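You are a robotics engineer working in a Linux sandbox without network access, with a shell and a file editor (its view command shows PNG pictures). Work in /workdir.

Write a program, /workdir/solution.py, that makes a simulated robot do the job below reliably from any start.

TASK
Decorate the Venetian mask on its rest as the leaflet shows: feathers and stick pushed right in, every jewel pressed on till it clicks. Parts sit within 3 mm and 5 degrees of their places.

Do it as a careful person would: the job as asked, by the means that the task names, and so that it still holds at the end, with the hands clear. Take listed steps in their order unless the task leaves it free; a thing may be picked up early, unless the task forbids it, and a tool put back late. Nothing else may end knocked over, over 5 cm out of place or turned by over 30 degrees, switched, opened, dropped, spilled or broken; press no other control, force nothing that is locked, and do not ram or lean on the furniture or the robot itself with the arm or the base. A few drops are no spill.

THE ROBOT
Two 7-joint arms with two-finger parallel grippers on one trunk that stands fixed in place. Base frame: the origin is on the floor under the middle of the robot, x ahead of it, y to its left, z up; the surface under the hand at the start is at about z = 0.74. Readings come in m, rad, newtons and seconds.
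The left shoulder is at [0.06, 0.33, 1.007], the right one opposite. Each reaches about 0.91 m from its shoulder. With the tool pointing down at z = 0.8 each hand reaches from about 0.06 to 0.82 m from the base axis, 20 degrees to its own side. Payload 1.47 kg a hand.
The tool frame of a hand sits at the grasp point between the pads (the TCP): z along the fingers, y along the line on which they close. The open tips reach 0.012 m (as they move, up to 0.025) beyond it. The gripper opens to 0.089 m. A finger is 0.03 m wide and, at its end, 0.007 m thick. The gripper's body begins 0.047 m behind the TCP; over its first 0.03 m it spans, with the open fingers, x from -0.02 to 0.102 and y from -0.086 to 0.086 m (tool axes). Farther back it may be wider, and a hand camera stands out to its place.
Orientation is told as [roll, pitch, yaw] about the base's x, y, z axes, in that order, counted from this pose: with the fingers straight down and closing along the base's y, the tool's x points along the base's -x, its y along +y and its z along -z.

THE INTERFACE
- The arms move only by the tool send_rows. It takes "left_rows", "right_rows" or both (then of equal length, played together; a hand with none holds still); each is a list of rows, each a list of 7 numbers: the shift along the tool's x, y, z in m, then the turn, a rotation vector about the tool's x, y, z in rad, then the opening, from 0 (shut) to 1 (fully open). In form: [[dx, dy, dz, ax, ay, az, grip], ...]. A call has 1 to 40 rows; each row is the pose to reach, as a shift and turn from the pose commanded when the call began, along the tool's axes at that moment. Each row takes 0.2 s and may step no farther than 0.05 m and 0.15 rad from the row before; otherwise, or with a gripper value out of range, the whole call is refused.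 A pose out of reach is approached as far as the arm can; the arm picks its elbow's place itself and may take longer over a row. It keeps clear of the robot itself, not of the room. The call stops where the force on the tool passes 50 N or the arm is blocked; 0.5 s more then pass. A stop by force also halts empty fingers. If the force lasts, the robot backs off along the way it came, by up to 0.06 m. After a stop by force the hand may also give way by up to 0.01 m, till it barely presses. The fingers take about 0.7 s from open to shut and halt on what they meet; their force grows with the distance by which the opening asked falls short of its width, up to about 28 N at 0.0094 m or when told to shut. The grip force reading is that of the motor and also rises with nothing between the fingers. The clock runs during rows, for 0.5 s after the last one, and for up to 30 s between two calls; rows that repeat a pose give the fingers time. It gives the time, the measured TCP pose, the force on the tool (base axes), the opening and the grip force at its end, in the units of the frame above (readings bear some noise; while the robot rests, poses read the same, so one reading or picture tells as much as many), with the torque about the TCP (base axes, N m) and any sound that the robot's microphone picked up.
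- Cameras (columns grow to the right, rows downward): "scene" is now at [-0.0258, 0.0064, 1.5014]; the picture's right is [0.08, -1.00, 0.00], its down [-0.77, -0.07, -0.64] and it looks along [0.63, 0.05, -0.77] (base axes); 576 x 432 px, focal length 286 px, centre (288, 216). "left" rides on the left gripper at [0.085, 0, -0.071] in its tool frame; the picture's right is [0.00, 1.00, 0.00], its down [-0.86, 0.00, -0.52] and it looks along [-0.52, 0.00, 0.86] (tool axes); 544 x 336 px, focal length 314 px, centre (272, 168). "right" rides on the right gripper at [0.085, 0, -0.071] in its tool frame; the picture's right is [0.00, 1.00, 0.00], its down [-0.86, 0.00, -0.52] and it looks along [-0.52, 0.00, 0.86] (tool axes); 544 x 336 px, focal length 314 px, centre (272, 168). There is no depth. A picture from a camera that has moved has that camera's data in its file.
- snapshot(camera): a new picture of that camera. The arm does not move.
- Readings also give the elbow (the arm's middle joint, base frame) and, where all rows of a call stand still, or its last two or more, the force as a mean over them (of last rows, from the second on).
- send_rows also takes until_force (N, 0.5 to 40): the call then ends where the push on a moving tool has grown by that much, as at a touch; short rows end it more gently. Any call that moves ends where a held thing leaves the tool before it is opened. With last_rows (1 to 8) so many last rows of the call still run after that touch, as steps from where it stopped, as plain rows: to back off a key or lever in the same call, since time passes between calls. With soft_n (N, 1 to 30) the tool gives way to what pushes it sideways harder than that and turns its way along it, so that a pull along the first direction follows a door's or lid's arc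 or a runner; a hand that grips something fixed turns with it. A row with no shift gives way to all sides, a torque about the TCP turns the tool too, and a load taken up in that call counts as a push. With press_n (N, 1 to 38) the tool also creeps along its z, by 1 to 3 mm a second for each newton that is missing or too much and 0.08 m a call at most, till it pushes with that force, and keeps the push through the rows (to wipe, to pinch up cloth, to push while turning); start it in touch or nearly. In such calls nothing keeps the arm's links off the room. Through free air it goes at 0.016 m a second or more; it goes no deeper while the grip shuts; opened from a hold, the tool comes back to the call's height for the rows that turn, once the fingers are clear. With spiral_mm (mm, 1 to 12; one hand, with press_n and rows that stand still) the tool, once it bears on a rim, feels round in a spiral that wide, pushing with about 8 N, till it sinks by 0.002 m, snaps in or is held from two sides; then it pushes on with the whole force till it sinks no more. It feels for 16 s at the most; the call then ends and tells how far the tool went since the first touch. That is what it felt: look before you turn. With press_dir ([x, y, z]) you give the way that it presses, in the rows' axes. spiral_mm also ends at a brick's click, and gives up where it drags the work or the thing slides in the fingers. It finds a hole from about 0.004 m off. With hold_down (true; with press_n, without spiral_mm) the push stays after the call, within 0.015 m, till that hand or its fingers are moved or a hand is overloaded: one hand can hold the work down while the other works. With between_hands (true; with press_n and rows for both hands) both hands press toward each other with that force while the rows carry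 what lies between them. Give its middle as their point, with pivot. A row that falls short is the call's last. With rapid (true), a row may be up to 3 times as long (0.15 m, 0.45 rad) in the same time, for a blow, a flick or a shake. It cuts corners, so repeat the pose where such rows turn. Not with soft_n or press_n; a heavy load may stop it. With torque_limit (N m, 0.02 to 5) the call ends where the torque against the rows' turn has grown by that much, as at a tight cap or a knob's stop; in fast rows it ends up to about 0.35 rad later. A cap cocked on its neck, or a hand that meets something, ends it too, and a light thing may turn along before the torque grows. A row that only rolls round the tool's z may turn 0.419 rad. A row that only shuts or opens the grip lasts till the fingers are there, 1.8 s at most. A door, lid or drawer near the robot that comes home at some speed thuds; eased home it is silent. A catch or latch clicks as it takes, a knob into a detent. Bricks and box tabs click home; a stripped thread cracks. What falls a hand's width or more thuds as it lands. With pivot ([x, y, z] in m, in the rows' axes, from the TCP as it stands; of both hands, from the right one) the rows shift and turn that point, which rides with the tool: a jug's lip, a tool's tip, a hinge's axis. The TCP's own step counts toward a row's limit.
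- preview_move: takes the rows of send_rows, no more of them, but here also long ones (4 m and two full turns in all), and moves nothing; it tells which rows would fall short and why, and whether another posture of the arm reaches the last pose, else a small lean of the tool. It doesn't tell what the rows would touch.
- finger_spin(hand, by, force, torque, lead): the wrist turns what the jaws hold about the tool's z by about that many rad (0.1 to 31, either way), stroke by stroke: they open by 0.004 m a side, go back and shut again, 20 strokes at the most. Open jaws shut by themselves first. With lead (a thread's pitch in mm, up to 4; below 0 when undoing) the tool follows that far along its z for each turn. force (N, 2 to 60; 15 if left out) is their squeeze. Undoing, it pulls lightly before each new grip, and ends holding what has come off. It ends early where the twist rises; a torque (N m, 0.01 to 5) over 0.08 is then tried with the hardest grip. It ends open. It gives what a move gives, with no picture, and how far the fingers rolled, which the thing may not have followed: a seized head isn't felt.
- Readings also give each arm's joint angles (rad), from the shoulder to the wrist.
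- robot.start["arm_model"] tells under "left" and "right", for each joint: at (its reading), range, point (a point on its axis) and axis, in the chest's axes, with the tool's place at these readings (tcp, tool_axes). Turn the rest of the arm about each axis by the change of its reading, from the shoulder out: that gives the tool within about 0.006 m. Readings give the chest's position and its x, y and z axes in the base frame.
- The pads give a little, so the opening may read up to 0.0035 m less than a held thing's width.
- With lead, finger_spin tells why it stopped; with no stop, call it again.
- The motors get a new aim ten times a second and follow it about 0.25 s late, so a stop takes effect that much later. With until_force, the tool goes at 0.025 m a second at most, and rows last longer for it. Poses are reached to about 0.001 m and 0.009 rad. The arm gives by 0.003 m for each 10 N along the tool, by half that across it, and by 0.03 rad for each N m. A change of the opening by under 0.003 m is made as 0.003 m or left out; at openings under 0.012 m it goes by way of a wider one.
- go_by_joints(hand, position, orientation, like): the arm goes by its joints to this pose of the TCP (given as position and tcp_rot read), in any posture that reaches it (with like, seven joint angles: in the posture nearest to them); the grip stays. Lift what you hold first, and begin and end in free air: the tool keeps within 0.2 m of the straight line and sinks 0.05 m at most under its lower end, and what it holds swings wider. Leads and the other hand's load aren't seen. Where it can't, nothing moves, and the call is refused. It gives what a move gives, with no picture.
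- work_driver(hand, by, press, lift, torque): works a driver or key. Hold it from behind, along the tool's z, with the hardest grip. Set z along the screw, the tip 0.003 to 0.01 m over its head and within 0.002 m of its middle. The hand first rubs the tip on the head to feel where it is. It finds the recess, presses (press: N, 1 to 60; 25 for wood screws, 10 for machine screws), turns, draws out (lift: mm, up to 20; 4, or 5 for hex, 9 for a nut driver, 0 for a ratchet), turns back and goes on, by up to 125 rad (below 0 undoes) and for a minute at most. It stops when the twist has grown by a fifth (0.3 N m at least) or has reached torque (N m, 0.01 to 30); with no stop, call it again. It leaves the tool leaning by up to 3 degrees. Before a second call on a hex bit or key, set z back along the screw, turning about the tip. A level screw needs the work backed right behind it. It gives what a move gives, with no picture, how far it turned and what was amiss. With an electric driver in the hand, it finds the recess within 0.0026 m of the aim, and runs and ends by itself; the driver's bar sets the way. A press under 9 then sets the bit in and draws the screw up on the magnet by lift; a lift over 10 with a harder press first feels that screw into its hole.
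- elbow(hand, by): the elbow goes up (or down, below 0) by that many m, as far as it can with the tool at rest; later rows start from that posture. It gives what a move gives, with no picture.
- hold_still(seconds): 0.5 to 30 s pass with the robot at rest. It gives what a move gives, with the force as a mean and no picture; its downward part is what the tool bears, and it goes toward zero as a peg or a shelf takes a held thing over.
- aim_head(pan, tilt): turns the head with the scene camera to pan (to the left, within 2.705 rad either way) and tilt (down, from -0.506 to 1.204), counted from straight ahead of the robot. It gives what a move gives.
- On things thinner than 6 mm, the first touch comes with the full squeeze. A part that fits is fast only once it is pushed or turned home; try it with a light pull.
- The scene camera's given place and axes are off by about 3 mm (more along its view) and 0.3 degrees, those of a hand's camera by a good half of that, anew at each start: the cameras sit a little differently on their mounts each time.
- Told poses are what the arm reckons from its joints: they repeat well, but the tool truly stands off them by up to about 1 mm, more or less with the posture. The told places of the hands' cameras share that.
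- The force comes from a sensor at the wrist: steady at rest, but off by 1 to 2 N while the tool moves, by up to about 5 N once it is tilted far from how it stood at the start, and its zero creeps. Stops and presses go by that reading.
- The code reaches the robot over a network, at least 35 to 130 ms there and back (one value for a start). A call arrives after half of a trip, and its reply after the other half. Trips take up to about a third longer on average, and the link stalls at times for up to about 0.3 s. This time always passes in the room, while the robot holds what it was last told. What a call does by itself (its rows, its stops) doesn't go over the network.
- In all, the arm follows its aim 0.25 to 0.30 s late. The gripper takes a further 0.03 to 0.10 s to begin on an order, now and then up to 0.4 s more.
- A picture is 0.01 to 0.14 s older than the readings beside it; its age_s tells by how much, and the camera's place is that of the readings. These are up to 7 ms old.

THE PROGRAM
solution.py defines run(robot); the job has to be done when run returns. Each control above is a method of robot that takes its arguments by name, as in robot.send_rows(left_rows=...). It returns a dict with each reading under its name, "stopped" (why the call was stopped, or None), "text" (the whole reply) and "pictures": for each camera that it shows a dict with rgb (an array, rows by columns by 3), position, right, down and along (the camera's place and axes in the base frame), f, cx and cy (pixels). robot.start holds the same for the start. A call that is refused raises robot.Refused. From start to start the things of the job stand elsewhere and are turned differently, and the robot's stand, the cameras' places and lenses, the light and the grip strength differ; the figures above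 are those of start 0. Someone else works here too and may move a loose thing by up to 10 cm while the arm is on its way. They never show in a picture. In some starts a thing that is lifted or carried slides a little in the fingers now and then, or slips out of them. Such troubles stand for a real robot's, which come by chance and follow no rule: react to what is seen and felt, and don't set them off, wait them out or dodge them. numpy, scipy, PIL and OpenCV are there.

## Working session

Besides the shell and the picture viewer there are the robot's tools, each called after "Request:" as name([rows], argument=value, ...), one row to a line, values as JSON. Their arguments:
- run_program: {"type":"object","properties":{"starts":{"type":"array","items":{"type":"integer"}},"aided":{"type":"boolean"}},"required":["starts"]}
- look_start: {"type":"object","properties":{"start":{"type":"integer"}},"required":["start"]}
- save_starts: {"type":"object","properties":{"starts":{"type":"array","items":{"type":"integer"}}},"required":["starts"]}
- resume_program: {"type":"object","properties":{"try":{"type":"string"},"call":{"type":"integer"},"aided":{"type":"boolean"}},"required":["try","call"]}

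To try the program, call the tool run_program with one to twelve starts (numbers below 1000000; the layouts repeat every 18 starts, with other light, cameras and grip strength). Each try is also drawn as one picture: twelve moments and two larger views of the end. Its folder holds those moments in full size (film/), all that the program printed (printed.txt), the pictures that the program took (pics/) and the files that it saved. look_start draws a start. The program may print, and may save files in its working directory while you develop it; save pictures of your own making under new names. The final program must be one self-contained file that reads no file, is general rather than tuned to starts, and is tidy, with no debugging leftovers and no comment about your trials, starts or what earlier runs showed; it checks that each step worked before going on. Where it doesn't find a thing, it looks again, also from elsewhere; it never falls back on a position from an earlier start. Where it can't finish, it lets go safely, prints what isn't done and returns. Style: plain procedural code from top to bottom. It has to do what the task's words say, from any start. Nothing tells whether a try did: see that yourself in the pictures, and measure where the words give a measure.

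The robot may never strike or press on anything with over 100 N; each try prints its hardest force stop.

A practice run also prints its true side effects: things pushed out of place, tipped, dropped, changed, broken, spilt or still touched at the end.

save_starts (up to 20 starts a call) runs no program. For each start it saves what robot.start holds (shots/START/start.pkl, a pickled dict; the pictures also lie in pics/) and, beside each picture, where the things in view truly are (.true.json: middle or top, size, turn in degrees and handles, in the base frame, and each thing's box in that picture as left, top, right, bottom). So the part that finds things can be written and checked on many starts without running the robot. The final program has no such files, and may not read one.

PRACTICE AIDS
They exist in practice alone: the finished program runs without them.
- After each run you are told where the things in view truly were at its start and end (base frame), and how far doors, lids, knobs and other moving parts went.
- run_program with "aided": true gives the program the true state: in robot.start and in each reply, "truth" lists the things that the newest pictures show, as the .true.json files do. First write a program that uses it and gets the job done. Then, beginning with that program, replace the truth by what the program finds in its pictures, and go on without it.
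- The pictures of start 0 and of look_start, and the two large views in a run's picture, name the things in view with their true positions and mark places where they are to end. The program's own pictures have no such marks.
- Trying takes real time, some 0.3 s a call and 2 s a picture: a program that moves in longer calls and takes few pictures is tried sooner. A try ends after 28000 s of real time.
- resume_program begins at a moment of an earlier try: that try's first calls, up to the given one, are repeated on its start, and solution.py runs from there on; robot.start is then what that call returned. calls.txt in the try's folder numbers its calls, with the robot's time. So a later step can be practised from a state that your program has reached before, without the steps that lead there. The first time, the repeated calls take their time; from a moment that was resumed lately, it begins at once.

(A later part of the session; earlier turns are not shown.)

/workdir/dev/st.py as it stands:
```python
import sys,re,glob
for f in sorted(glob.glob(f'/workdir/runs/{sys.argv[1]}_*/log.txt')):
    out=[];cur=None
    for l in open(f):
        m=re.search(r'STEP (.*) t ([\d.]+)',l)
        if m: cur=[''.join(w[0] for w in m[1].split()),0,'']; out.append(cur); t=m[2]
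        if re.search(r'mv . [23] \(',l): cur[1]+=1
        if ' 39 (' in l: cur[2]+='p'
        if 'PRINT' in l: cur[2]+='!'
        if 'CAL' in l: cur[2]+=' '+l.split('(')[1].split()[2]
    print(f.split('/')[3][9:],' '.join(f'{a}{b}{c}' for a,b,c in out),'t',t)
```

Request:
run_program(starts=[54,56,57,58,59,60,61,62,65,67,68,70], aided=true)

```text
start 54: the program ran to its end; ended at 944 s after 531 calls; force stops 0; side effects: none; picture: runs/023_start54/film.png
truly, at the start (base frame, m): lilac crown middle [0.563, 0.46, 0.761], turned -90.0 degrees; pink petal middle [0.566, 0.328, 0.761], turned -90.0 degrees; left yellow brow middle [0.444, 0.465, 0.761], turned -90.0 degrees; left pink frill middle [0.466, 0.335, 0.761], turned -90.0 degrees; right yellow brow middle [0.428, -0.205, 0.761], turned -90.0 degrees; right pink frill middle [0.426, -0.075, 0.761], turned -90.0 degrees; purple feather middle [0.606, -0.148, 0.765], turned 180.0 degrees; orange feather middle [0.552, -0.205, 0.765], turned 180.0 degrees; teal feather middle [0.498, -0.148, 0.765], turned 180.0 degrees; gold stick middle [0.333, -0.181, 0.765], turned -180.0 degrees; red jewel middle [0.363, 0.192, 0.758], turned -90.0 degrees; card mask middle [0.477, 0.13, 0.774], turned -90.0 degrees; mask work board middle [0.458, 0.13, 0.758], turned -90.0 degrees; mask leaflet middle [0.785, 0.237, 0.873], turned -93.0 degrees
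truly, at the end (base frame, m): lilac crown middle [0.52, 0.13, 0.779], turned -90.0 degrees; pink petal middle [0.505, 0.13, 0.783], turned -90.0 degrees; left yellow brow middle [0.48, 0.198, 0.779], turned -91.0 degrees; left pink frill middle [0.436, 0.229, 0.779], turned -90.0 degrees; right yellow brow middle [0.481, 0.062, 0.779], turned -90.0 degrees; right pink frill middle [0.436, 0.031, 0.779], turned -89.0 degrees; purple feather middle [0.577, 0.209, 0.763], turned -54.0 degrees; orange feather middle [0.602, 0.13, 0.763], turned -90.0 degrees; teal feather middle [0.578, 0.052, 0.763], turned -124.0 degrees; gold stick middle [0.373, -0.003, 0.762], turned 122.0 degrees; red jewel middle [0.496, 0.13, 0.793], turned -90.0 degrees; blue jewel middle [0.5, 0.039, 0.788], turned -29.0 degrees; red tape gun middle [0.487, -0.636, 0.769], turned 10.0 degrees; brown carton left bottom flap middle [0.408, -0.81, 0.748], turned to 0.0 degrees (shut 90.0, open 0.0); brown carton front bottom flap middle [0.404, -0.845, 0.742], turned to 0.0 degrees (shut 90.0, open 0.0); brown carton left wall middle [0.493, -0.81, 0.748], turned to 2.0 degrees (shut 90.0, open 0.0)
truly, parts that move: brown carton left top flap turns from 90 (shut) to 0 (open) degrees: 0 at the start, 0 to 0 on the way, 0 at the end; brown carton left bottom flap turns from 90 (shut) to 0 (open) degrees: 0 at the start, 0 to 0 on the way, 0 at the end; brown carton front bottom flap turns from 90 (shut) to 0 (open) degrees: 0 at the start, 0 to 0 on the way, 0 at the end; brown carton left wall turns from 90 (shut) to 0 (open) degrees: 2 at the start, 2 to 2 on the way, 2 at the end
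left brow: it slipped out of the fingers
The mask is decorated.

start 56: the program ran to its end; ended at 911 s after 513 calls; force stops 0; side effects: none; picture: runs/023_start56/film.png
truly, at the start (base frame, m): lilac crown middle [0.613, 0.31, 0.761], turned -90.0 degrees; pink petal middle [0.616, 0.178, 0.761], turned -90.0 degrees; left yellow brow middle [0.494, 0.315, 0.761], turned -90.0 degrees; left pink frill middle [0.516, 0.185, 0.761], turned -90.0 degrees; right yellow brow middle [0.478, -0.355, 0.761], turned -90.0 degrees; right pink frill middle [0.476, -0.225, 0.761], turned -90.0 degrees; purple feather middle [0.656, -0.298, 0.765], turned -180.0 degrees; orange feather middle [0.602, -0.355, 0.765], turned -180.0 degrees; teal feather middle [0.548, -0.298, 0.765], turned -180.0 degrees; gold stick middle [0.383, -0.331, 0.765], turned -180.0 degrees; red jewel middle [0.413, 0.042, 0.758], turned -90.0 degrees; green jewel middle [0.39, 0.091, 0.757], turned 25.0 degrees; green jewel middle [0.324, 0.111, 0.746], turned 13.0 degrees; blue jewel middle [0.413, 0.132, 0.757], turned -90.0 degrees; blue jewel middle [0.368, 0.132, 0.757], turned -90.0 degrees; blue jewel middle [0.392, 0.19, 0.757], turned -90.0 degrees
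truly, at the end (base frame, m): lilac crown middle [0.57, -0.019, 0.779], turned -90.0 degrees; pink petal middle [0.556, -0.019, 0.783], turned -90.0 degrees; left yellow brow middle [0.531, 0.049, 0.779], turned -90.0 degrees; left pink frill middle [0.486, 0.081, 0.779], turned -89.0 degrees; right yellow brow middle [0.531, -0.086, 0.779], turned -91.0 degrees; right pink frill middle [0.485, -0.119, 0.779], turned -91.0 degrees; purple feather middle [0.628, 0.06, 0.763], turned -55.0 degrees; orange feather middle [0.654, -0.02, 0.763], turned -91.0 degrees; teal feather middle [0.629, -0.096, 0.763], turned -123.0 degrees; gold stick middle [0.424, -0.153, 0.762], turned 123.0 degrees; red jewel middle [0.546, -0.019, 0.793], turned -90.0 degrees; blue jewel middle [0.551, 0.072, 0.788], turned -167.0 degrees; red tape gun middle [0.537, -0.786, 0.769], turned 10.0 degrees; folded teal t-shirt middle [0.663, -0.554, 0.771], turned -89.0 degrees
left outer brow: the jewel has been moved
The mask is decorated.

start 57: the program ran to its end; ended at 1020 s after 555 calls; force stops 0; side effects: none; picture: runs/023_start57/film.png
truly, at the start (base frame, m): lilac crown middle [0.613, 0.26, 0.761], turned -90.0 degrees; pink petal middle [0.616, 0.128, 0.761], turned -90.0 degrees; left yellow brow middle [0.494, 0.265, 0.761], turned -90.0 degrees; left pink frill middle [0.516, 0.135, 0.761], turned -90.0 degrees; right yellow brow middle [0.478, -0.405, 0.761], turned -90.0 degrees; right pink frill middle [0.476, -0.275, 0.761], turned -90.0 degrees; purple feather middle [0.656, -0.348, 0.765], turned -180.0 degrees; orange feather middle [0.602, -0.405, 0.765], turned -180.0 degrees; teal feather middle [0.548, -0.348, 0.765], turned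 -180.0 degrees; gold stick middle [0.383, -0.381, 0.765], turned -180.0 degrees; red jewel middle [0.413, -0.008, 0.758], turned -90.0 degrees; white pearl stud middle [0.369, -0.281, 0.758], turned -122.0 degrees; green jewel middle [0.413, 0.037, 0.757], turned -90.0 degrees; green jewel middle [0.31, 0.013, 0.746], turned 23.0 degrees; blue jewel middle [0.413, 0.082, 0.757], turned -90.0 degrees; blue jewel middle [0.319, 0.074, 0.746], turned 124.0 degrees
truly, at the end (base frame, m): lilac crown middle [0.57, -0.069, 0.779], turned -90.0 degrees; pink petal middle [0.555, -0.069, 0.783], turned -90.0 degrees; left yellow brow middle [0.531, -0.002, 0.779], turned -90.0 degrees; left pink frill middle [0.486, 0.031, 0.779], turned -90.0 degrees; right yellow brow middle [0.53, -0.136, 0.779], turned -90.0 degrees; right pink frill middle [0.486, -0.168, 0.779], turned -91.0 degrees; purple feather middle [0.629, 0.009, 0.763], turned -56.0 degrees; orange feather middle [0.653, -0.07, 0.763], turned -90.0 degrees; teal feather middle [0.628, -0.148, 0.763], turned -125.0 degrees; gold stick middle [0.423, -0.201, 0.762], turned 121.0 degrees; red tape gun middle [0.537, -0.836, 0.769], turned 10.0 degrees; folded teal t-shirt middle [0.663, -0.604, 0.771], turned -89.0 degrees; folded teal t-shirt middle [0.673, -0.6, 0.75], turned -91.0 degrees
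The mask is decorated.

start 58: the program ran to its end; ended at 1830 s after 1061 calls; force stops 0; side effects: none; picture: runs/023_start58/film.png
truly, at the start (base frame, m): lilac crown middle [0.563, 0.41, 0.761], turned -90.0 degrees; pink petal middle [0.566, 0.278, 0.761], turned -90.0 degrees; left yellow brow middle [0.444, 0.415, 0.761], turned -90.0 degrees; left pink frill middle [0.466, 0.285, 0.761], turned -90.0 degrees; right yellow brow middle [0.428, -0.255, 0.761], turned -90.0 degrees; right pink frill middle [0.426, -0.125, 0.761], turned -90.0 degrees; purple feather middle [0.606, -0.198, 0.765], turned -180.0 degrees; orange feather middle [0.552, -0.255, 0.765], turned -180.0 degrees; teal feather middle [0.498, -0.198, 0.765], turned -180.0 degrees; gold stick middle [0.333, -0.231, 0.765], turned -180.0 degrees; red jewel middle [0.363, 0.142, 0.758], turned -90.0 degrees; green jewel middle [0.363, 0.187, 0.757], turned -90.0 degrees; blue jewel middle [0.353, 0.219, 0.757], turned 131.0 degrees; blue jewel middle [0.318, 0.232, 0.757], turned -90.0 degrees; card mask middle [0.477, 0.08, 0.774], turned -90.0 degrees; mask work board middle [0.458, 0.08, 0.758], turned -90.0 degrees
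truly, at the end (base frame, m): lilac crown middle [0.52, 0.08, 0.779], turned -90.0 degrees; pink petal middle [0.505, 0.08, 0.783], turned -90.0 degrees; left yellow brow middle [0.481, 0.148, 0.779], turned -90.0 degrees; left pink frill middle [0.436, 0.18, 0.779], turned -93.0 degrees; right yellow brow middle [0.48, 0.013, 0.779], turned -90.0 degrees; right pink frill middle [0.435, -0.019, 0.779], turned -91.0 degrees; purple feather middle [0.578, 0.159, 0.763], turned -55.0 degrees; orange feather middle [0.602, 0.08, 0.763], turned -90.0 degrees; teal feather middle [0.578, 0.002, 0.763], turned -124.0 degrees; gold stick middle [0.373, -0.053, 0.762], turned 122.0 degrees; blue jewel middle [0.5, -0.011, 0.788], turned -175.0 degrees; red tape gun middle [0.487, -0.686, 0.769], turned 10.0 degrees; brown carton left bottom flap middle [0.408, -0.86, 0.748], turned to 0.0 degrees (shut 90.0, open 0.0); brown carton front bottom flap middle [0.405, -0.895, 0.742], turned to 0.0 degrees (shut 90.0, open 0.0); brown carton left wall middle [0.493, -0.86, 0.748], turned to 2.0 degrees (shut 90.0, open 0.0); folded teal t-shirt middle [0.613, -0.454, 0.771], turned -89.0 degrees
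truly, parts that move: brown carton left bottom flap turns from 90 (shut) to 0 (open) degrees: 0 at the start, 0 to 0 on the way, 0 at the end; brown carton front bottom flap turns from 90 (shut) to 0 (open) degrees: 0 at the start, 0 to 0 on the way, 0 at the end; brown carton left wall turns from 90 (shut) to 0 (open) degrees: 2 at the start, 2 to 2 on the way, 2 at the end
petal: it has shifted in the fingers
upper middle: the fingers came down on something
upper middle: the fingers came down on something
upper middle: the fingers came down on something
upper middle: the fingers came down on something
upper middle: the fingers came down on something
upper middle: the fingers came down on something
upper middle: the fingers came down on something
upper middle: the fingers came down on something
upper middle: the fingers came down on something
upper middle: the fingers came down on something
upper middle: the fingers came down on something
upper middle: the fingers came down on something
FAILED upper middle
lower middle: the left hand met something
lower middle: the jewel has been moved
left crown: the fingers came down on something
left crown: the fingers came down on something
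left crown: the fingers came down on something
left crown: the fingers came down on something
left crown: the fingers came down on something
left crown: the fingers came down on something
left crown: the fingers came down on something
left crown: the fingers came down on something
left crown: the fingers came down on something
left crown: the fingers came down on something
left crown: the fingers came down on something
left crown: the fingers came down on something
FAILED left crown
right cheek: the fingers came down on something
left cheek: the fingers came down on something
left cheek: the fingers came down on something
left cheek: the fingers came down on something
left cheek: the fingers came down on something
left cheek: the fingers came down on something
left cheek: the fingers came down on something
left cheek: the fingers came down on something
left cheek: the fingers came down on something
left cheek: the fingers came down on something
left cheek: the fingers came down on something
left cheek: the fingers came down on something
left cheek: the fingers came down on something
FAILED left cheek
The mask is decorated.

start 59: the program ran to its end; ended at 1077 s after 581 calls; force stops 0; side effects: none; picture: runs/023_start59/film.png
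truly, at the start (base frame, m): lilac crown middle [0.663, 0.36, 0.761], turned -90.0 degrees; pink petal middle [0.666, 0.228, 0.761], turned -90.0 degrees; left yellow brow middle [0.544, 0.365, 0.761], turned -90.0 degrees; left pink frill middle [0.566, 0.235, 0.761], turned -90.0 degrees; right yellow brow middle [0.528, -0.305, 0.761], turned -90.0 degrees; right pink frill middle [0.526, -0.175, 0.761], turned -90.0 degrees; purple feather middle [0.706, -0.248, 0.765], turned -180.0 degrees; orange feather middle [0.652, -0.305, 0.765], turned -180.0 degrees; teal feather middle [0.598, -0.248, 0.765], turned -180.0 degrees; gold stick middle [0.433, -0.281, 0.765], turned -180.0 degrees; red jewel middle [0.463, 0.092, 0.758], turned -90.0 degrees; white pearl stud middle [0.452, 0.315, 0.758], turned 90.0 degrees; green jewel middle [0.463, 0.137, 0.757], turned -90.0 degrees; green jewel middle [0.418, 0.137, 0.757], turned -90.0 degrees; blue jewel middle [0.463, 0.182, 0.757], turned -90.0 degrees; blue jewel middle [0.463, 0.212, 0.757], turned -139.0 degrees
truly, at the end (base frame, m): lilac crown middle [0.619, 0.03, 0.779], turned -91.0 degrees; pink petal middle [0.604, 0.03, 0.783], turned -91.0 degrees; left yellow brow middle [0.581, 0.097, 0.779], turned -90.0 degrees; left pink frill middle [0.536, 0.13, 0.779], turned -90.0 degrees; right yellow brow middle [0.58, -0.037, 0.779], turned -91.0 degrees; right pink frill middle [0.535, -0.069, 0.779], turned -91.0 degrees; purple feather middle [0.678, 0.108, 0.763], turned -56.0 degrees; orange feather middle [0.702, 0.03, 0.763], turned -90.0 degrees; teal feather middle [0.677, -0.048, 0.763], turned -125.0 degrees; gold stick middle [0.473, -0.103, 0.762], turned 122.0 degrees; red tape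 gun middle [0.587, -0.736, 0.769], turned 10.0 degrees
The mask is decorated.

start 60: the program ran to its end; ended at 1039 s after 584 calls; force stops 0; side effects: none; picture: runs/023_start60/film.png
truly, at the start (base frame, m): lilac crown middle [0.613, 0.36, 0.761], turned -90.0 degrees; pink petal middle [0.616, 0.228, 0.761], turned -90.0 degrees; left yellow brow middle [0.494, 0.365, 0.761], turned -90.0 degrees; left pink frill middle [0.516, 0.235, 0.761], turned -90.0 degrees; right yellow brow middle [0.478, -0.305, 0.761], turned -90.0 degrees; right pink frill middle [0.476, -0.175, 0.761], turned -90.0 degrees; purple feather middle [0.656, -0.248, 0.765], turned -180.0 degrees; orange feather middle [0.602, -0.305, 0.765], turned -180.0 degrees; teal feather middle [0.548, -0.248, 0.765], turned -180.0 degrees; gold stick middle [0.383, -0.281, 0.765], turned -180.0 degrees; red jewel middle [0.413, 0.092, 0.758], turned -90.0 degrees; white pearl stud middle [0.307, -0.039, 0.747], turned -142.0 degrees; green jewel middle [0.413, 0.137, 0.757], turned -90.0 degrees; green jewel middle [0.307, 0.104, 0.746], turned 164.0 degrees; blue jewel middle [0.413, 0.182, 0.757], turned -90.0 degrees; blue jewel middle [0.378, 0.174, 0.757], turned 86.0 degrees
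truly, at the end (base frame, m): lilac crown middle [0.569, 0.031, 0.779], turned -89.0 degrees; pink petal middle [0.555, 0.031, 0.783], turned -87.0 degrees; left yellow brow middle [0.53, 0.099, 0.779], turned -90.0 degrees; left pink frill middle [0.485, 0.131, 0.779], turned -91.0 degrees; right yellow brow middle [0.53, -0.036, 0.779], turned -90.0 degrees; right pink frill middle [0.485, -0.068, 0.779], turned -91.0 degrees; purple feather middle [0.628, 0.11, 0.763], turned -56.0 degrees; orange feather middle [0.652, 0.031, 0.763], turned -90.0 degrees; teal feather middle [0.628, -0.047, 0.763], turned -125.0 degrees; gold stick middle [0.423, -0.102, 0.762], turned 122.0 degrees; red tape gun middle [0.537, -0.736, 0.769], turned 10.0 degrees; brown carton left bottom flap middle [0.458, -0.91, 0.748], turned to 0.0 degrees (shut 90.0, open 0.0); folded teal t-shirt middle [0.663, -0.504, 0.771], turned -89.0 degrees
truly, parts that move: brown carton left bottom flap turns from 90 (shut) to 0 (open) degrees: 0 at the start, 0 to 0 on the way, 0 at the end
upper middle: the jewel has been moved
The mask is decorated.

start 61: the program ran to its end; ended at 1101 s after 584 calls; force stops 0; side effects: none; picture: runs/023_start61/film.png
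truly, at the start (base frame, m): lilac crown middle [0.663, 0.36, 0.761], turned -90.0 degrees; pink petal middle [0.666, 0.228, 0.761], turned -90.0 degrees; left yellow brow middle [0.544, 0.365, 0.761], turned -90.0 degrees; left pink frill middle [0.566, 0.235, 0.761], turned -90.0 degrees; right yellow brow middle [0.528, -0.305, 0.761], turned -90.0 degrees; right pink frill middle [0.526, -0.175, 0.761], turned -90.0 degrees; purple feather middle [0.706, -0.248, 0.765], turned -180.0 degrees; orange feather middle [0.652, -0.305, 0.765], turned -180.0 degrees; teal feather middle [0.598, -0.248, 0.765], turned -180.0 degrees; gold stick middle [0.433, -0.281, 0.765], turned -180.0 degrees; red jewel middle [0.446, 0.054, 0.758], turned -111.0 degrees; white pearl stud middle [0.375, -0.017, 0.747], turned 1.0 degrees; green jewel middle [0.463, 0.137, 0.757], turned -90.0 degrees; green jewel middle [0.39, 0.149, 0.757], turned 50.0 degrees; blue jewel middle [0.463, 0.182, 0.757], turned -90.0 degrees; blue jewel middle [0.375, 0.186, 0.746], turned 21.0 degrees
truly, at the end (base frame, m): lilac crown middle [0.619, 0.032, 0.779], turned -90.0 degrees; pink petal middle [0.604, 0.032, 0.783], turned -90.0 degrees; left yellow brow middle [0.581, 0.098, 0.779], turned -90.0 degrees; left pink frill middle [0.536, 0.131, 0.779], turned -89.0 degrees; right yellow brow middle [0.581, -0.036, 0.779], turned -90.0 degrees; right pink frill middle [0.536, -0.068, 0.779], turned -90.0 degrees; purple feather middle [0.678, 0.11, 0.763], turned -56.0 degrees; orange feather middle [0.703, 0.031, 0.763], turned -90.0 degrees; teal feather middle [0.679, -0.047, 0.763], turned -124.0 degrees; gold stick middle [0.474, -0.102, 0.762], turned 123.0 degrees; red tape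 gun middle [0.587, -0.736, 0.769], turned 10.0 degrees
truly, parts that move: brown carton left bottom flap turns from 90 (shut) to 0 (open) degrees: 0 at the start, 0 to 0 on the way, 0 at the end
The mask is decorated.

start 62: the program ran to its end; ended at 972 s after 527 calls; force stops 0; side effects: none; picture: runs/023_start62/film.png
truly, at the start (base frame, m): lilac crown middle [0.613, 0.36, 0.761], turned -90.0 degrees; pink petal middle [0.616, 0.228, 0.761], turned -90.0 degrees; left yellow brow middle [0.494, 0.365, 0.761], turned -90.0 degrees; left pink frill middle [0.516, 0.235, 0.761], turned -90.0 degrees; right yellow brow middle [0.478, -0.305, 0.761], turned -90.0 degrees; right pink frill middle [0.476, -0.175, 0.761], turned -90.0 degrees; purple feather middle [0.656, -0.248, 0.765], turned -180.0 degrees; orange feather middle [0.602, -0.305, 0.765], turned -180.0 degrees; teal feather middle [0.548, -0.248, 0.765], turned -180.0 degrees; gold stick middle [0.383, -0.281, 0.765], turned -180.0 degrees; red jewel middle [0.413, 0.092, 0.758], turned -90.0 degrees; white pearl stud middle [0.382, 0.038, 0.758], turned -109.0 degrees; green jewel middle [0.413, 0.137, 0.757], turned -90.0 degrees; green jewel middle [0.372, 0.114, 0.757], turned -102.0 degrees; blue jewel middle [0.413, 0.182, 0.757], turned -90.0 degrees; blue jewel middle [0.368, 0.182, 0.757], turned -90.0 degrees
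truly, at the end (base frame, m): lilac crown middle [0.57, 0.031, 0.779], turned -90.0 degrees; pink petal middle [0.555, 0.031, 0.783], turned -90.0 degrees; left yellow brow middle [0.531, 0.098, 0.779], turned -89.0 degrees; left pink frill middle [0.486, 0.13, 0.779], turned -89.0 degrees; right yellow brow middle [0.531, -0.036, 0.779], turned -90.0 degrees; right pink frill middle [0.486, -0.068, 0.779], turned -90.0 degrees; purple feather middle [0.628, 0.109, 0.763], turned -55.0 degrees; orange feather middle [0.653, 0.031, 0.763], turned -90.0 degrees; teal feather middle [0.628, -0.048, 0.763], turned -125.0 degrees; gold stick middle [0.424, -0.103, 0.762], turned 122.0 degrees; red tape gun middle [0.537, -0.736, 0.769], turned 10.0 degrees; brown carton left bottom flap middle [0.458, -0.91, 0.748], turned to 0.0 degrees (shut 90.0, open 0.0); folded teal t-shirt middle [0.663, -0.504, 0.771], turned -89.0 degrees
truly, parts that move: brown carton left bottom flap turns from 90 (shut) to 0 (open) degrees: 0 at the start, 0 to 0 on the way, 0 at the end
right crown: the jewel has been moved
The mask is decorated.

start 65: the program ran to its end; ended at 913 s after 503 calls; force stops 0; side effects: none; picture: runs/023_start65/film.png
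truly, at the start (base frame, m): lilac crown middle [0.613, 0.26, 0.761], turned -90.0 degrees; pink petal middle [0.616, 0.128, 0.761], turned -90.0 degrees; left yellow brow middle [0.494, 0.265, 0.761], turned -90.0 degrees; left pink frill middle [0.516, 0.135, 0.761], turned -90.0 degrees; right yellow brow middle [0.478, -0.405, 0.761], turned -90.0 degrees; right pink frill middle [0.476, -0.275, 0.761], turned -90.0 degrees; purple feather middle [0.656, -0.348, 0.765], turned -180.0 degrees; orange feather middle [0.602, -0.405, 0.765], turned -180.0 degrees; teal feather middle [0.548, -0.348, 0.765], turned -180.0 degrees; gold stick middle [0.383, -0.381, 0.765], turned -180.0 degrees; red jewel middle [0.418, -0.042, 0.758], turned 56.0 degrees; white pearl stud middle [0.383, -0.069, 0.758], turned 19.0 degrees; green jewel middle [0.413, 0.037, 0.757], turned -90.0 degrees; green jewel middle [0.325, 0.061, 0.746], turned 132.0 degrees; blue jewel middle [0.413, 0.082, 0.757], turned -90.0 degrees; blue jewel middle [0.368, 0.082, 0.757], turned -90.0 degrees
truly, at the end (base frame, m): lilac crown middle [0.569, -0.069, 0.779], turned -90.0 degrees; pink petal middle [0.554, -0.069, 0.783], turned -90.0 degrees; left yellow brow middle [0.53, -0.002, 0.779], turned -90.0 degrees; left pink frill middle [0.485, 0.03, 0.779], turned -89.0 degrees; right yellow brow middle [0.53, -0.137, 0.779], turned -90.0 degrees; right pink frill middle [0.485, -0.169, 0.779], turned -91.0 degrees; purple feather middle [0.628, 0.008, 0.763], turned -57.0 degrees; orange feather middle [0.652, -0.069, 0.763], turned -89.0 degrees; teal feather middle [0.629, -0.148, 0.763], turned -124.0 degrees; gold stick middle [0.424, -0.204, 0.762], turned 123.0 degrees;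 blue jewel middle [0.55, 0.021, 0.788], turned -123.0 degrees; red tape gun middle [0.537, -0.836, 0.769], turned 10.0 degrees; folded teal t-shirt middle [0.663, -0.604, 0.771], turned -89.0 degrees; folded teal t-shirt middle [0.673, -0.6, 0.75], turned -91.0 degrees
The mask is decorated.

start 67: the program ran to its end; ended at 1085 s after 575 calls; force stops 0; side effects: none; picture: runs/023_start67/film.png
truly, at the start (base frame, m): lilac crown middle [0.563, 0.41, 0.761], turned -90.0 degrees; pink petal middle [0.566, 0.278, 0.761], turned -90.0 degrees; left yellow brow middle [0.444, 0.415, 0.761], turned -90.0 degrees; left pink frill middle [0.466, 0.285, 0.761], turned -90.0 degrees; right yellow brow middle [0.428, -0.255, 0.761], turned -90.0 degrees; right pink frill middle [0.426, -0.125, 0.761], turned -90.0 degrees; purple feather middle [0.606, -0.198, 0.765], turned -180.0 degrees; orange feather middle [0.552, -0.255, 0.765], turned -180.0 degrees; teal feather middle [0.498, -0.198, 0.765], turned -180.0 degrees; gold stick middle [0.333, -0.231, 0.765], turned -180.0 degrees; red jewel middle [0.363, 0.142, 0.758], turned -90.0 degrees; green jewel middle [0.363, 0.187, 0.757], turned -90.0 degrees; blue jewel middle [0.363, 0.232, 0.757], turned -90.0 degrees; blue jewel middle [0.399, 0.295, 0.757], turned 70.0 degrees; teal jewel middle [0.375, 0.341, 0.757], turned 146.0 degrees; card mask middle [0.477, 0.08, 0.774], turned -90.0 degrees
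truly, at the end (base frame, m): lilac crown middle [0.519, 0.08, 0.779], turned -90.0 degrees; pink petal middle [0.504, 0.081, 0.783], turned -90.0 degrees; left yellow brow middle [0.481, 0.148, 0.779], turned -91.0 degrees; left pink frill middle [0.436, 0.18, 0.779], turned -90.0 degrees; right yellow brow middle [0.48, 0.013, 0.779], turned -91.0 degrees; right pink frill middle [0.436, -0.019, 0.779], turned -89.0 degrees; purple feather middle [0.578, 0.159, 0.763], turned -55.0 degrees; orange feather middle [0.602, 0.08, 0.763], turned -91.0 degrees; teal feather middle [0.578, 0.003, 0.763], turned -124.0 degrees; gold stick middle [0.373, -0.052, 0.762], turned 122.0 degrees; blue jewel middle [0.499, -0.011, 0.788], turned -30.0 degrees; red tape gun middle [0.487, -0.686, 0.769], turned 10.0 degrees; brown carton left bottom flap middle [0.408, -0.86, 0.748], turned to 0.0 degrees (shut 90.0, open 0.0); brown carton front bottom flap middle [0.405, -0.895, 0.742], turned to 0.0 degrees (shut 90.0, open 0.0); brown carton left wall middle [0.493, -0.86, 0.748], turned to 2.0 degrees (shut 90.0, open 0.0); folded teal t-shirt middle [0.613, -0.454, 0.771], turned -89.0 degrees
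truly, parts that move: brown carton left bottom flap turns from 90 (shut) to 0 (open) degrees: 0 at the start, 0 to 0 on the way, 0 at the end; brown carton front bottom flap turns from 90 (shut) to 0 (open) degrees: 0 at the start, 0 to 0 on the way, 0 at the end; brown carton left wall turns from 90 (shut) to 0 (open) degrees: 2 at the start, 2 to 2 on the way, 2 at the end
The mask is decorated.

start 68: the program ran to its end; ended at 989 s after 541 calls; force stops 0; side effects: none; picture: runs/023_start68/film.png
truly, at the start (base frame, m): lilac crown middle [0.563, 0.41, 0.761], turned -90.0 degrees; pink petal middle [0.566, 0.278, 0.761], turned -90.0 degrees; left yellow brow middle [0.444, 0.415, 0.761], turned -90.0 degrees; left pink frill middle [0.466, 0.285, 0.761], turned -90.0 degrees; right yellow brow middle [0.428, -0.255, 0.761], turned -90.0 degrees; right pink frill middle [0.426, -0.125, 0.761], turned -90.0 degrees; purple feather middle [0.606, -0.198, 0.765], turned -180.0 degrees; orange feather middle [0.552, -0.255, 0.765], turned -180.0 degrees; teal feather middle [0.498, -0.198, 0.765], turned -180.0 degrees; gold stick middle [0.333, -0.231, 0.765], turned -180.0 degrees; red jewel middle [0.343, 0.13, 0.758], turned 126.0 degrees; green jewel middle [0.363, 0.187, 0.757], turned -90.0 degrees; blue jewel middle [0.363, 0.232, 0.757], turned -90.0 degrees; blue jewel middle [0.377, 0.311, 0.757], turned -96.0 degrees; teal jewel middle [0.367, 0.384, 0.757], turned 9.0 degrees; card mask middle [0.477, 0.08, 0.774], turned -90.0 degrees
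truly, at the end (base frame, m): lilac crown middle [0.518, 0.081, 0.779], turned -90.0 degrees; pink petal middle [0.504, 0.08, 0.783], turned -90.0 degrees; left yellow brow middle [0.48, 0.148, 0.779], turned -90.0 degrees; left pink frill middle [0.435, 0.18, 0.779], turned -89.0 degrees; right yellow brow middle [0.48, 0.013, 0.779], turned -90.0 degrees; right pink frill middle [0.434, -0.019, 0.779], turned -91.0 degrees; purple feather middle [0.577, 0.159, 0.763], turned -56.0 degrees; orange feather middle [0.601, 0.081, 0.763], turned -90.0 degrees; teal feather middle [0.578, 0.002, 0.763], turned -124.0 degrees; gold stick middle [0.374, -0.054, 0.762], turned 123.0 degrees; red tape gun middle [0.487, -0.686, 0.769], turned 10.0 degrees; brown carton left bottom flap middle [0.408, -0.86, 0.748], turned to 0.0 degrees (shut 90.0, open 0.0); brown carton front bottom flap middle [0.405, -0.895, 0.742], turned to 0.0 degrees (shut 90.0, open 0.0); brown carton left wall middle [0.493, -0.86, 0.748], turned to 2.0 degrees (shut 90.0, open 0.0); folded teal t-shirt middle [0.613, -0.454, 0.771], turned -89.0 degrees; folded teal t-shirt middle [0.623, -0.45, 0.75], turned -91.0 degrees
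truly, parts that move: brown carton left bottom flap turns from 90 (shut) to 0 (open) degrees: 0 at the start, 0 to 0 on the way, 0 at the end; brown carton front bottom flap turns from 90 (shut) to 0 (open) degrees: 0 at the start, 0 to 0 on the way, 0 at the end; brown carton left wall turns from 90 (shut) to 0 (open) degrees: 2 at the start, 2 to 2 on the way, 2 at the end
The mask is decorated.

start 70: the program ran to its end; ended at 1104 s after 622 calls; force stops 0; side effects: none; picture: runs/023_start70/film.png
truly, at the start (base frame, m): lilac crown middle [0.513, 0.26, 0.761], turned -90.0 degrees; pink petal middle [0.516, 0.128, 0.761], turned -90.0 degrees; left yellow brow middle [0.394, 0.265, 0.761], turned -90.0 degrees; left pink frill middle [0.416, 0.135, 0.761], turned -90.0 degrees; right yellow brow middle [0.378, -0.405, 0.761], turned -90.0 degrees; right pink frill middle [0.376, -0.275, 0.761], turned -90.0 degrees; purple feather middle [0.556, -0.348, 0.765], turned -180.0 degrees; orange feather middle [0.502, -0.405, 0.765], turned -180.0 degrees; teal feather middle [0.448, -0.348, 0.765], turned -180.0 degrees; gold stick middle [0.283, -0.381, 0.765], turned -180.0 degrees; red jewel middle [0.313, -0.008, 0.758], turned -90.0 degrees; green jewel middle [0.313, 0.037, 0.757], turned -90.0 degrees; blue jewel middle [0.313, 0.082, 0.757], turned -90.0 degrees; teal jewel middle [0.346, 0.163, 0.757], turned -91.0 degrees; card mask middle [0.427, -0.07, 0.774], turned -90.0 degrees; mask work board middle [0.408, -0.07, 0.758], turned -90.0 degrees
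truly, at the end (base frame, m): lilac crown middle [0.469, -0.069, 0.779], turned -90.0 degrees; pink petal middle [0.454, -0.07, 0.783], turned -90.0 degrees; left yellow brow middle [0.431, -0.002, 0.779], turned -90.0 degrees; left pink frill middle [0.385, 0.03, 0.779], turned -89.0 degrees; right yellow brow middle [0.431, -0.137, 0.779], turned -90.0 degrees; right pink frill middle [0.385, -0.169, 0.779], turned -90.0 degrees; purple feather middle [0.528, 0.009, 0.763], turned -55.0 degrees; orange feather middle [0.552, -0.07, 0.763], turned -90.0 degrees; teal feather middle [0.528, -0.148, 0.763], turned -124.0 degrees; gold stick middle [0.323, -0.202, 0.762], turned 122.0 degrees; blue jewel middle [0.45, 0.021, 0.788], turned 16.0 degrees; folded teal t-shirt middle [0.563, -0.604, 0.771], turned -89.0 degrees; red tape gun middle [0.437, -0.836, 0.769], turned 10.0 degrees; folded teal t-shirt middle [0.573, -0.6, 0.75], turned -91.0 degrees
purple feather: it slipped out of the fingers
crown: it does not go over its pegs
The mask is decorated.
```

```bash
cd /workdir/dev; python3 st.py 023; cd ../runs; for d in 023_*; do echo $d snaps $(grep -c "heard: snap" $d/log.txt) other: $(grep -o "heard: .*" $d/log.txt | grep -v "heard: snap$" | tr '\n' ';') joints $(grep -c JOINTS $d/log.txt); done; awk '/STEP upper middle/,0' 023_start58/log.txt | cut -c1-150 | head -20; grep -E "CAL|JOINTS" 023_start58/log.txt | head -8
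```

```text
54 pf2 776.9 777.0 of1 tf1 s1 c1 lb1! rb1 lf1 rf2 p1 um1 lm1 rc1 lc1 rob1 rib2 lib1 lob1 rc1p lc1 pf0 of0 tf0 s0! t 911.4
56 pf1 777.0 777.2 of1 tf1 s1 c1 lb1 rb1 lf1 rf1 p1 um1 lm1 rc1p lc1p rob1 rib1 lib1p lob1! rc1 lc1 pf0 of0 tf0 s0! t 885.4
57 pf1 777.3 777.0 of1 tf1 s1 c1 lb1 rb1 lf1 rf1 p1 um1p lm1 rc1p lc1p rob1 rib1p lib1p lob1 rc1p lc1 pf0 of0 tf0 s0! t 992.3
58 pf1 776.9 777.0 of1 tf1 s1 c1 lb1 rb1 lf1 rf4 p1! um0!!!!!!!!!!!!! lm1!!p rc1p lc0!!!!!!!!!!!!! rob1p rib1 lib1 lob1p rc1!p lc0!!!!!!!!!!!!! pf0 of0 tf0 s0! t 1799.5
59 pf1 776.8 777.1 of1 tf1 s1 c1 lb1 rb1 lf4 rf1 p4 um1 lm1p rc1p lc1 rob1p rib1p lib1 lob1p rc1 lc1p pf0 of0 tf0 s0! t 1051.3
60 pf1 777.1 777.3 of1 tf1 s1 c3 lb1 rb1 lf1 rf1 p4 um1! lm1 rc1 lc1p rob1p rib1p lib1 lob1 rc1p lc1p pf0 of0 tf0 s0! t 1014.6
61 pf1 777.1 777.6 of1 tf1 s1 c1 lb1 rb1 lf1 rf1 p1 um1 lm1p rc1 lc1p rob1 rib1 lib1p lob1p rc1p lc1p pf0 of0 tf0 s0! t 1074.5
62 pf1 776.9 777.2 of1 tf1 s1 c1 lb1 rb1 lf1 rf1 p1 um1 lm1 rc1!p lc1p rob1 rib1p lib1 lob1p rc1p lc1p pf0 of0 tf0 s0! t 946.1
65 pf1 776.9 776.9 of1 tf1 s1 c1 lb1 rb1 lf1 rf1 p1 um1 lm1 rc1 lc1p rob1p rib1p lib1 lob1 rc1 lc1 pf0 of0 tf0 s0! t 889.1
67 pf1 776.9 776.6 of1 tf1 s1 c1 lb1 rb1 lf2 rf1 p4 um1p lm1p rc1 lc1 rob1 rib1p lib1p lob1 rc1 lc1p pf0 of0 tf0 s0! t 1053.0
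68 pf1 777.8 776.8 of1 tf1 s1 c1 lb1 rb1 lf1 rf1 p1 um1 lm1 rc1 lc1 rob1 rib1p lib1 lob1p rc1 lc1 pf0 of0 tf0 s0! t 958.5
70 pf1 776.9 777.2! of1 tf1 s1 c9! lb1 rb1 lf1 rf6 p1 um1p lm1 rc1p lc1 rob1 rib1p lib1 lob1p rc1 lc1 pf0 of0 tf0 s0! t 1077.4
023_start54 snaps 10 other: joints 2
023_start56 snaps 10 other: joints 1
023_start57 snaps 10 other: joints 2
023_start58 snaps 7 other: joints 2
023_start59 snaps 10 other: joints 0
023_start60 snaps 10 other: joints 1
023_start61 snaps 10 other: joints 0
023_start62 snaps 10 other: joints 1
023_start65 snaps 10 other: joints 1
023_start67 snaps 10 other: joints 1
023_start68 snaps 10 other: joints 0
023_start70 snaps 10 other: joints 1
[262] STEP upper middle t 484.0 cpu 7
[266]   jewel pearl 2 0.93 (-201.4 116.0 -31.8) moved (0.3 -0.1 -0.3) tilt 131 az -137 err (-0.4 0.3 -0.8) green T128
[266]   jewel red 2 0.76 (-202.6 117.3 -35.3) moved (-0.2 -1.0 -3.3) tilt 106 az -179 err (-1.7 1.6 -4.3) green T128
[271]   jewel pearl 3 0.90 (-201.4 116.1 -31.8) moved (0.0 0.1 0.0) tilt 131 az -137 err (-0.4 0.3 -0.8) green T128
[273]     mv l 2.5 (-210.1 117.0 -11.6) F (0.4 0.4 1.0) w 21.3 T
[275]   take left (-210.0 117.4 -10.6 0.0 0.0 177.9) off (-0.1 -0.3 2.9) w 14.0 15.1 23.6
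[279]     mv l 2.5 (-160.6 18.2 0.1) F (0.6 0.4 1.0) w 15.1 T
[285]   jewel green 2 0.90 (-153.9 24.1 -20.6) moved (0.3 -0.1 0.5) tilt 133 az -94 err (0.2 0.5 -0.6) green T128
[288]   jewel green 3 0.84 (-153.8 24.1 -20.2) moved (0.1 -0.0 0.4) tilt 131 az -93 err (0.3 0.4 -0.2) green T128
[290]     mv l 2.5 (-154.1 21.6 3.3) F (0.2 0.9 2.0) w 21.3 T
[292]   take left (-153.6 22.0 4.5 0.1 -25.1 85.4) off (0.4 -0.1 3.0) w 14.0 13.6 23.7
[294]     mv l 2.5 (-151.8 49.0 1.3) F (0.0 -0.9 -1.4) w 13.6 T
[300]   jewel green 2 0.68 (-151.8 34.1 -19.0) moved (-0.3 -0.0 -0.9) tilt 0 az 0 err (0.3 0.5 1.1) green T0
[306]   jewel teal 2 0.88 (-196.3 241.9 -30.2) moved (0.1 -0.1 -0.3) tilt 86 az -179 err (-1.4 0.2 -0.2) teal  T90
[311]   jewel teal 3 0.70 (-196.3 241.9 -30.0) moved (0.0 -0.0 0.3) tilt 85 az -179 err (-1.4 0.2 0.1) teal  T90
[313]     mv l 2.5 (-204.0 241.2 -0.7) F (0.5 0.3 0.7) w 21.3 T
[313] PRINT upper middle: the fingers came down on something
[320]   jewel teal 2 0.87 (-196.2 241.7 -29.9) moved (0.1 -0.1 -0.2) tilt 86 az -179 err (-1.4 -0.0 0.1) teal  T90
[325]   jewel teal 3 0.82 (-196.1 241.7 -29.8) moved (0.1 0.0 0.1) tilt 88 az -179 err (-1.2 0.0 0.2) teal  T90
[327]     mv l 2.5 (-203.5 241.1 -0.7) F (0.1 0.5 1.6) w 20.7 T
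[20]   CAL left (477.1 80.1 776.9 0.0 0.0 0.1) (-0.5 -1.9 -0.3 -0.1 -0.0 0.1)
[22]     JOINTS left (-2.7 0.8 2.2 2.3 -0.6 1.4 -1.5) (0.5 -0.9 -1.0 2.3 -0.7 1.5 -1.4) None dt 5.7
[37]   CAL right (477.1 80.5 777.0 0.0 0.0 0.0) (-0.3 -1.4 -4.0 -0.1 0.1 0.1)
[116]     JOINTS right (-2.3 1.4 2.2 2.2 -1.0 1.9 -1.1) (0.5 -0.9 -1.0 2.3 -0.7 1.5 -1.4) None dt 4.4
```

```bash
cd /workdir/runs; awk '/STEP lower middle/,/STEP right crown/' 023_start58/log.txt | cut -c1-170 | head -12; awk '/STEP left crown/,0' 023_start58/log.txt | cut -c1-150 | head -4;  awk '/STEP left cheek/,/STEP purple/' 023_start58/log.txt | grep mv | cut -c1-50 | tr '\n' ' '; echo; for s in 56 60 62; do grep -B3 -A3 "has been moved" 023_start$s/log.txt | cut -c1-130; done
```

```text
[467] STEP lower middle t 826.8 cpu 22
[474]   jewel red 2 0.72 (-61.4 135.3 -18.8) moved (-0.1 -0.0 -0.1) tilt 0 az 0 err (-0.5 0.7 0.2) red j T0
[477]   jewel red 3 0.68 (-61.4 135.3 -19.1) moved (0.0 0.0 -0.3) tilt 0 az 0 err (-0.5 0.7 -0.1) red j T0
[478]     mv l 5 (-68.3 134.8 15.0) F (0.8 0.2 1.3) w 26.4 T
[478] PRINT lower middle: the left hand met something
[485]   jewel red 2 0.71 (-61.4 135.3 -19.1) moved (-0.1 -0.0 -0.1) tilt 0 az 0 err (-0.5 0.7 -0.1) red j T0
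[488]   jewel red 3 0.29 (-61.4 135.1 -19.3) moved (0.0 -0.2 -0.2) tilt 0 az 0 err (-0.4 0.6 -0.3) red j T0
[488] PRINT lower middle: the jewel has been moved
[495]   jewel red 2 0.73 (-61.3 134.9 -19.2) moved (-0.1 -0.0 -0.1) tilt 0 az 0 err (-0.3 0.3 -0.2) red j T0
[498]   jewel red 3 0.72 (-61.2 134.9 -19.1) moved (0.0 0.1 0.1) tilt 0 az 0 err (-0.3 0.4 -0.0) red j T0
[500]     mv l 2.5 (-64.5 141.3 -0.8) F (0.7 0.3 1.3) w 26.0 T
[502]   take left (-64.2 141.2 1.6 0.1 0.1 119.9) off (0.5 0.2 4.1) w 19.0 18.9 24.1
[541] STEP left crown t 950.4 cpu 27
[545]   jewel pearl 2 0.79 (-202.6 -111.0 -29.8) moved (0.0 0.1 -0.2) tilt 0 az 0 err (-0.4 0.3 0.2) white T0
[549]   jewel teal 2 0.88 (-196.2 241.7 -30.4) moved (0.1 -0.2 -0.3) tilt 86 az -179 err (-1.4 0.0 -0.4) teal  T90
[554]   jewel teal 3 0.69 (-196.2 241.7 -30.2) moved (-0.0 -0.0 0.2) tilt 86 az -180 err (-1.4 0.0 -0.2) teal  T90
[857]     mv l 2.5 (-203.4 241.3 -0.5) F (0.2 0.9  [871]     mv l 2.5 (-204.0 241.8 -0.6) F (0.6 1.1  [885]     mv l 2.5 (-203.6 241.6 -0.7) F (1.0 1.0  [899]     mv l 2.5 (-203.6 241.2 -0.7) F (0.9 1.1  [913]     mv l 2.5 (-202.9 246.1 -0.5) F (0.6 1.1  [927]     mv l 2.5 (-202.6 245.9 -0.5) F (0.7 1.0  [941]     mv l 2.5 (-202.4 236.0 -0.7) F (0.5 0.8  [955]     mv l 2.5 (-202.5 236.2 -0.5) F (0.5 0.9  [969]     mv l 2.5 (-204.5 241.6 -0.6) F (0.4 1.1  [983]     mv l 2.5 (-204.0 241.0 -0.6) F (0.2 0.9  [997]     mv l 2.5 (-202.1 246.8 -0.7) F (0.5 1.3  [1011]     mv l 2.5 (-202.6 245.9 -0.5) F (0.5 1.1 
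[390] STEP left outer brow t 700.9 cpu 15
[394]   jewel blue 2 0.64 (-169.0 183.2 -19.1) moved (-0.1 -0.1 0.4) tilt 0 az 0 err (0.0 -0.3 1.1) blue  T0
[397]   jewel blue 3 0.00 (-168.9 183.2 -19.2) moved (0.0 -0.0 -0.2) tilt 0 az 0 err (-20.0 80.7 1.0) blue  T0
[397] PRINT left outer brow: the jewel has been moved
[404]   jewel blue 2 0.59 (-149.4 102.6 -19.2) moved (-0.1 -0.1 0.3) tilt 0 az 0 err (-0.3 0.0 1.0) blue  T0
[407]   jewel blue 3 0.59 (-149.4 102.5 -19.3) moved (-0.0 -0.1 -0.1) tilt 0 az 0 err (-0.4 -0.1 0.9) blue  T0
[409]     mv l 2.5 (-155.9 105.6 -1.0) F (0.5 0.0 0.1) w 20.7 T
[253] STEP upper middle t 451.7 cpu 7
[258]   jewel pearl 2 0.77 (-220.7 -70.2 -29.8) moved (0.1 -0.1 0.1) tilt 0 az 0 err (-0.3 -0.8 0.6) white T0
[261]   jewel pearl 3 0.00 (-220.7 -70.2 -29.6) moved (-0.0 0.0 0.1) tilt 0 az 0 err (-11.3 -29.8 0.7) white T0
[261] PRINT upper middle: the jewel has been moved
[268]   jewel pearl 2 0.83 (-209.3 -41.1 -29.9) moved (-0.0 -0.1 -0.2) tilt 0 az 0 err (0.1 -0.7 0.5) white T0
[271]   jewel pearl 3 0.83 (-209.3 -41.0 -29.8) moved (0.1 0.1 0.1) tilt 0 az 0 err (0.1 -0.6 0.5) white T0
[273]     mv l 2.5 (-214.9 -37.5 -10.6) F (-0.6 0.8 0.3) w 20.8 T
[273] STEP right crown t 504.3 cpu 9
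[279]   jewel green 2 0.73 (-114.3 106.9 -18.9) moved (-0.1 -0.1 -0.9) tilt 0 az 0 err (-0.5 0.5 1.3) green T0
[282]   jewel green 3 0.00 (-114.3 106.8 -19.0) moved (0.0 -0.0 -0.1) tilt 0 az 0 err (-0.5 -44.6 1.2) blue  T0
[282] PRINT right crown: the jewel has been moved
[289]   jewel green 2 0.73 (-155.3 83.9 -19.0) moved (-0.1 -0.0 -0.7) tilt 0 az 0 err (-0.5 0.4 1.2) green T0
[292]   jewel green 3 0.72 (-155.3 83.8 -19.1) moved (-0.0 -0.1 -0.1) tilt 0 az 0 err (-0.5 0.4 1.1) green T0
[294]     mv l 2.5 (-161.3 87.1 -0.9) F (-0.2 -0.4 1.0) w 20.8 T
```

```bash
cd /workdir/runs; awk '/STEP crown/,/STEP left brow/' 023_start70/log.txt | grep -E "take|SIGHT|truth lil|mv|PRINT|fit crown 1" | cut -c1-100 | head -30; grep -B6 "has shifted" 023_start58/log.txt | cut -c1-130
```

```text
[126]   fit crown 1 0.00 (-270.8 -463.8 -13.0 0.0 0.0 105.0)
[126]   fit crown 1 0.18 (-79.9 -42.0 -13.2 0.0 -0.0 -119.4)
[129]   fit crown 1 0.86 (43.1 329.5 -13.4 -0.1 -0.1 0.1)
[131]   fit crown 1 0.97 (42.8 329.8 -13.8 0.1 -0.1 0.0)
[131]   fit crown 1 0.97 (42.8 329.8 -13.8 0.2 -0.2 0.0)
[131]   fit crown 1 0.97 (42.7 329.7 -13.7 0.1 -0.1 0.0)
[133]   fit crown 1 0.96 (43.0 329.7 -14.3 0.1 -0.4 -0.0)
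[135]     mv l 2.5 (99.7 379.6 1.4) F (-0.2 0.0 0.2) w 64.0 
[136]   take left (99.8 379.6 1.5 -0.4 -0.4 62.1) off (-0.0 0.3 0.4) w 53.8 54.4 15.8
[141]   fit crown 1 0.86 (-1.2 1.9 22.5 2.4 -0.9 -0.4)
[141]   SIGHT crown (-0.9 0.2 -1.9 2.7 -1.1 -0.4)
[141]       truth lilac crown (40.6 1.8 19.8) -91.0 3
[143]     mv l 2 (56.7 51.2 22.8) F (-0.1 0.1 0.6) w 54.4 T
[145]   fit crown 1 0.88 (-1.5 0.7 24.6 0.2 0.2 0.3)
[145]   SIGHT crown (-0.9 0.2 -1.9 2.6 -1.1 -0.4)
[145]       truth lilac crown (40.6 0.8 21.8) -90.0 0
[147]     mv l 2 (56.9 51.7 22.5) F (-0.2 0.1 0.4) w 54.4 T
[149]   fit crown 1 0.88 (-0.7 1.2 24.4 0.2 0.2 0.3)
[149]   SIGHT crown (-0.9 0.2 -1.9 2.7 -1.1 -0.4)
[149]       truth lilac crown (41.6 1.8 20.8) -90.0 0
[151]     mv l 2 (58.3 51.7 22.6) F (0.0 0.2 0.6) w 54.4 T
[153]   fit crown 1 0.89 (0.2 1.1 24.7 -0.3 0.1 0.2)
[153]   SIGHT crown (-0.9 0.3 -1.9 2.7 -1.1 -0.5)
[153]       truth lilac crown (42.6 1.8 21.8) -90.0 0
[155]     mv l 2 (56.2 51.5 22.8) F (0.0 -0.1 0.6) w 54.4 T
[157]   fit crown 1 0.90 (-1.6 0.8 24.3 0.1 0.1 0.4)
[157]   SIGHT crown (-0.9 0.3 -1.8 2.5 -1.1 -0.5)
[157]       truth lilac crown (40.6 1.8 20.8) -90.0 0
[159]     mv l 2 (57.2 52.4 31.4) F (0.0 -0.2 1.1) w 54.4 T
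[161]   fit crown 1 0.89 (-0.8 2.1 24.0 -0.2 -0.2 0.4)
[226]   fit petal 1 1.00 (62.7 197.4 -12.5 -0.8 -1.1 -0.8)
[228]   fit petal 2 0.98 (61.5 197.8 -13.8 -0.3 0.2 -0.1)
[228]   fit petal 1 0.96 (61.4 197.8 -13.8 -0.3 0.2 -0.1)
[230]     mv l 2.5 (89.0 198.4 4.4) F (0.3 0.2 1.0) w 56.4 
[231]   take left (89.2 198.2 4.4 0.1 -0.3 179.7) off (-0.5 0.4 0.6) w 46.2 46.1 18.6
[236]   fit petal 1 0.58 (0.9 0.9 24.0 -0.1 -0.2 0.0)
[236] PRINT petal: it has shifted in the fingers
```

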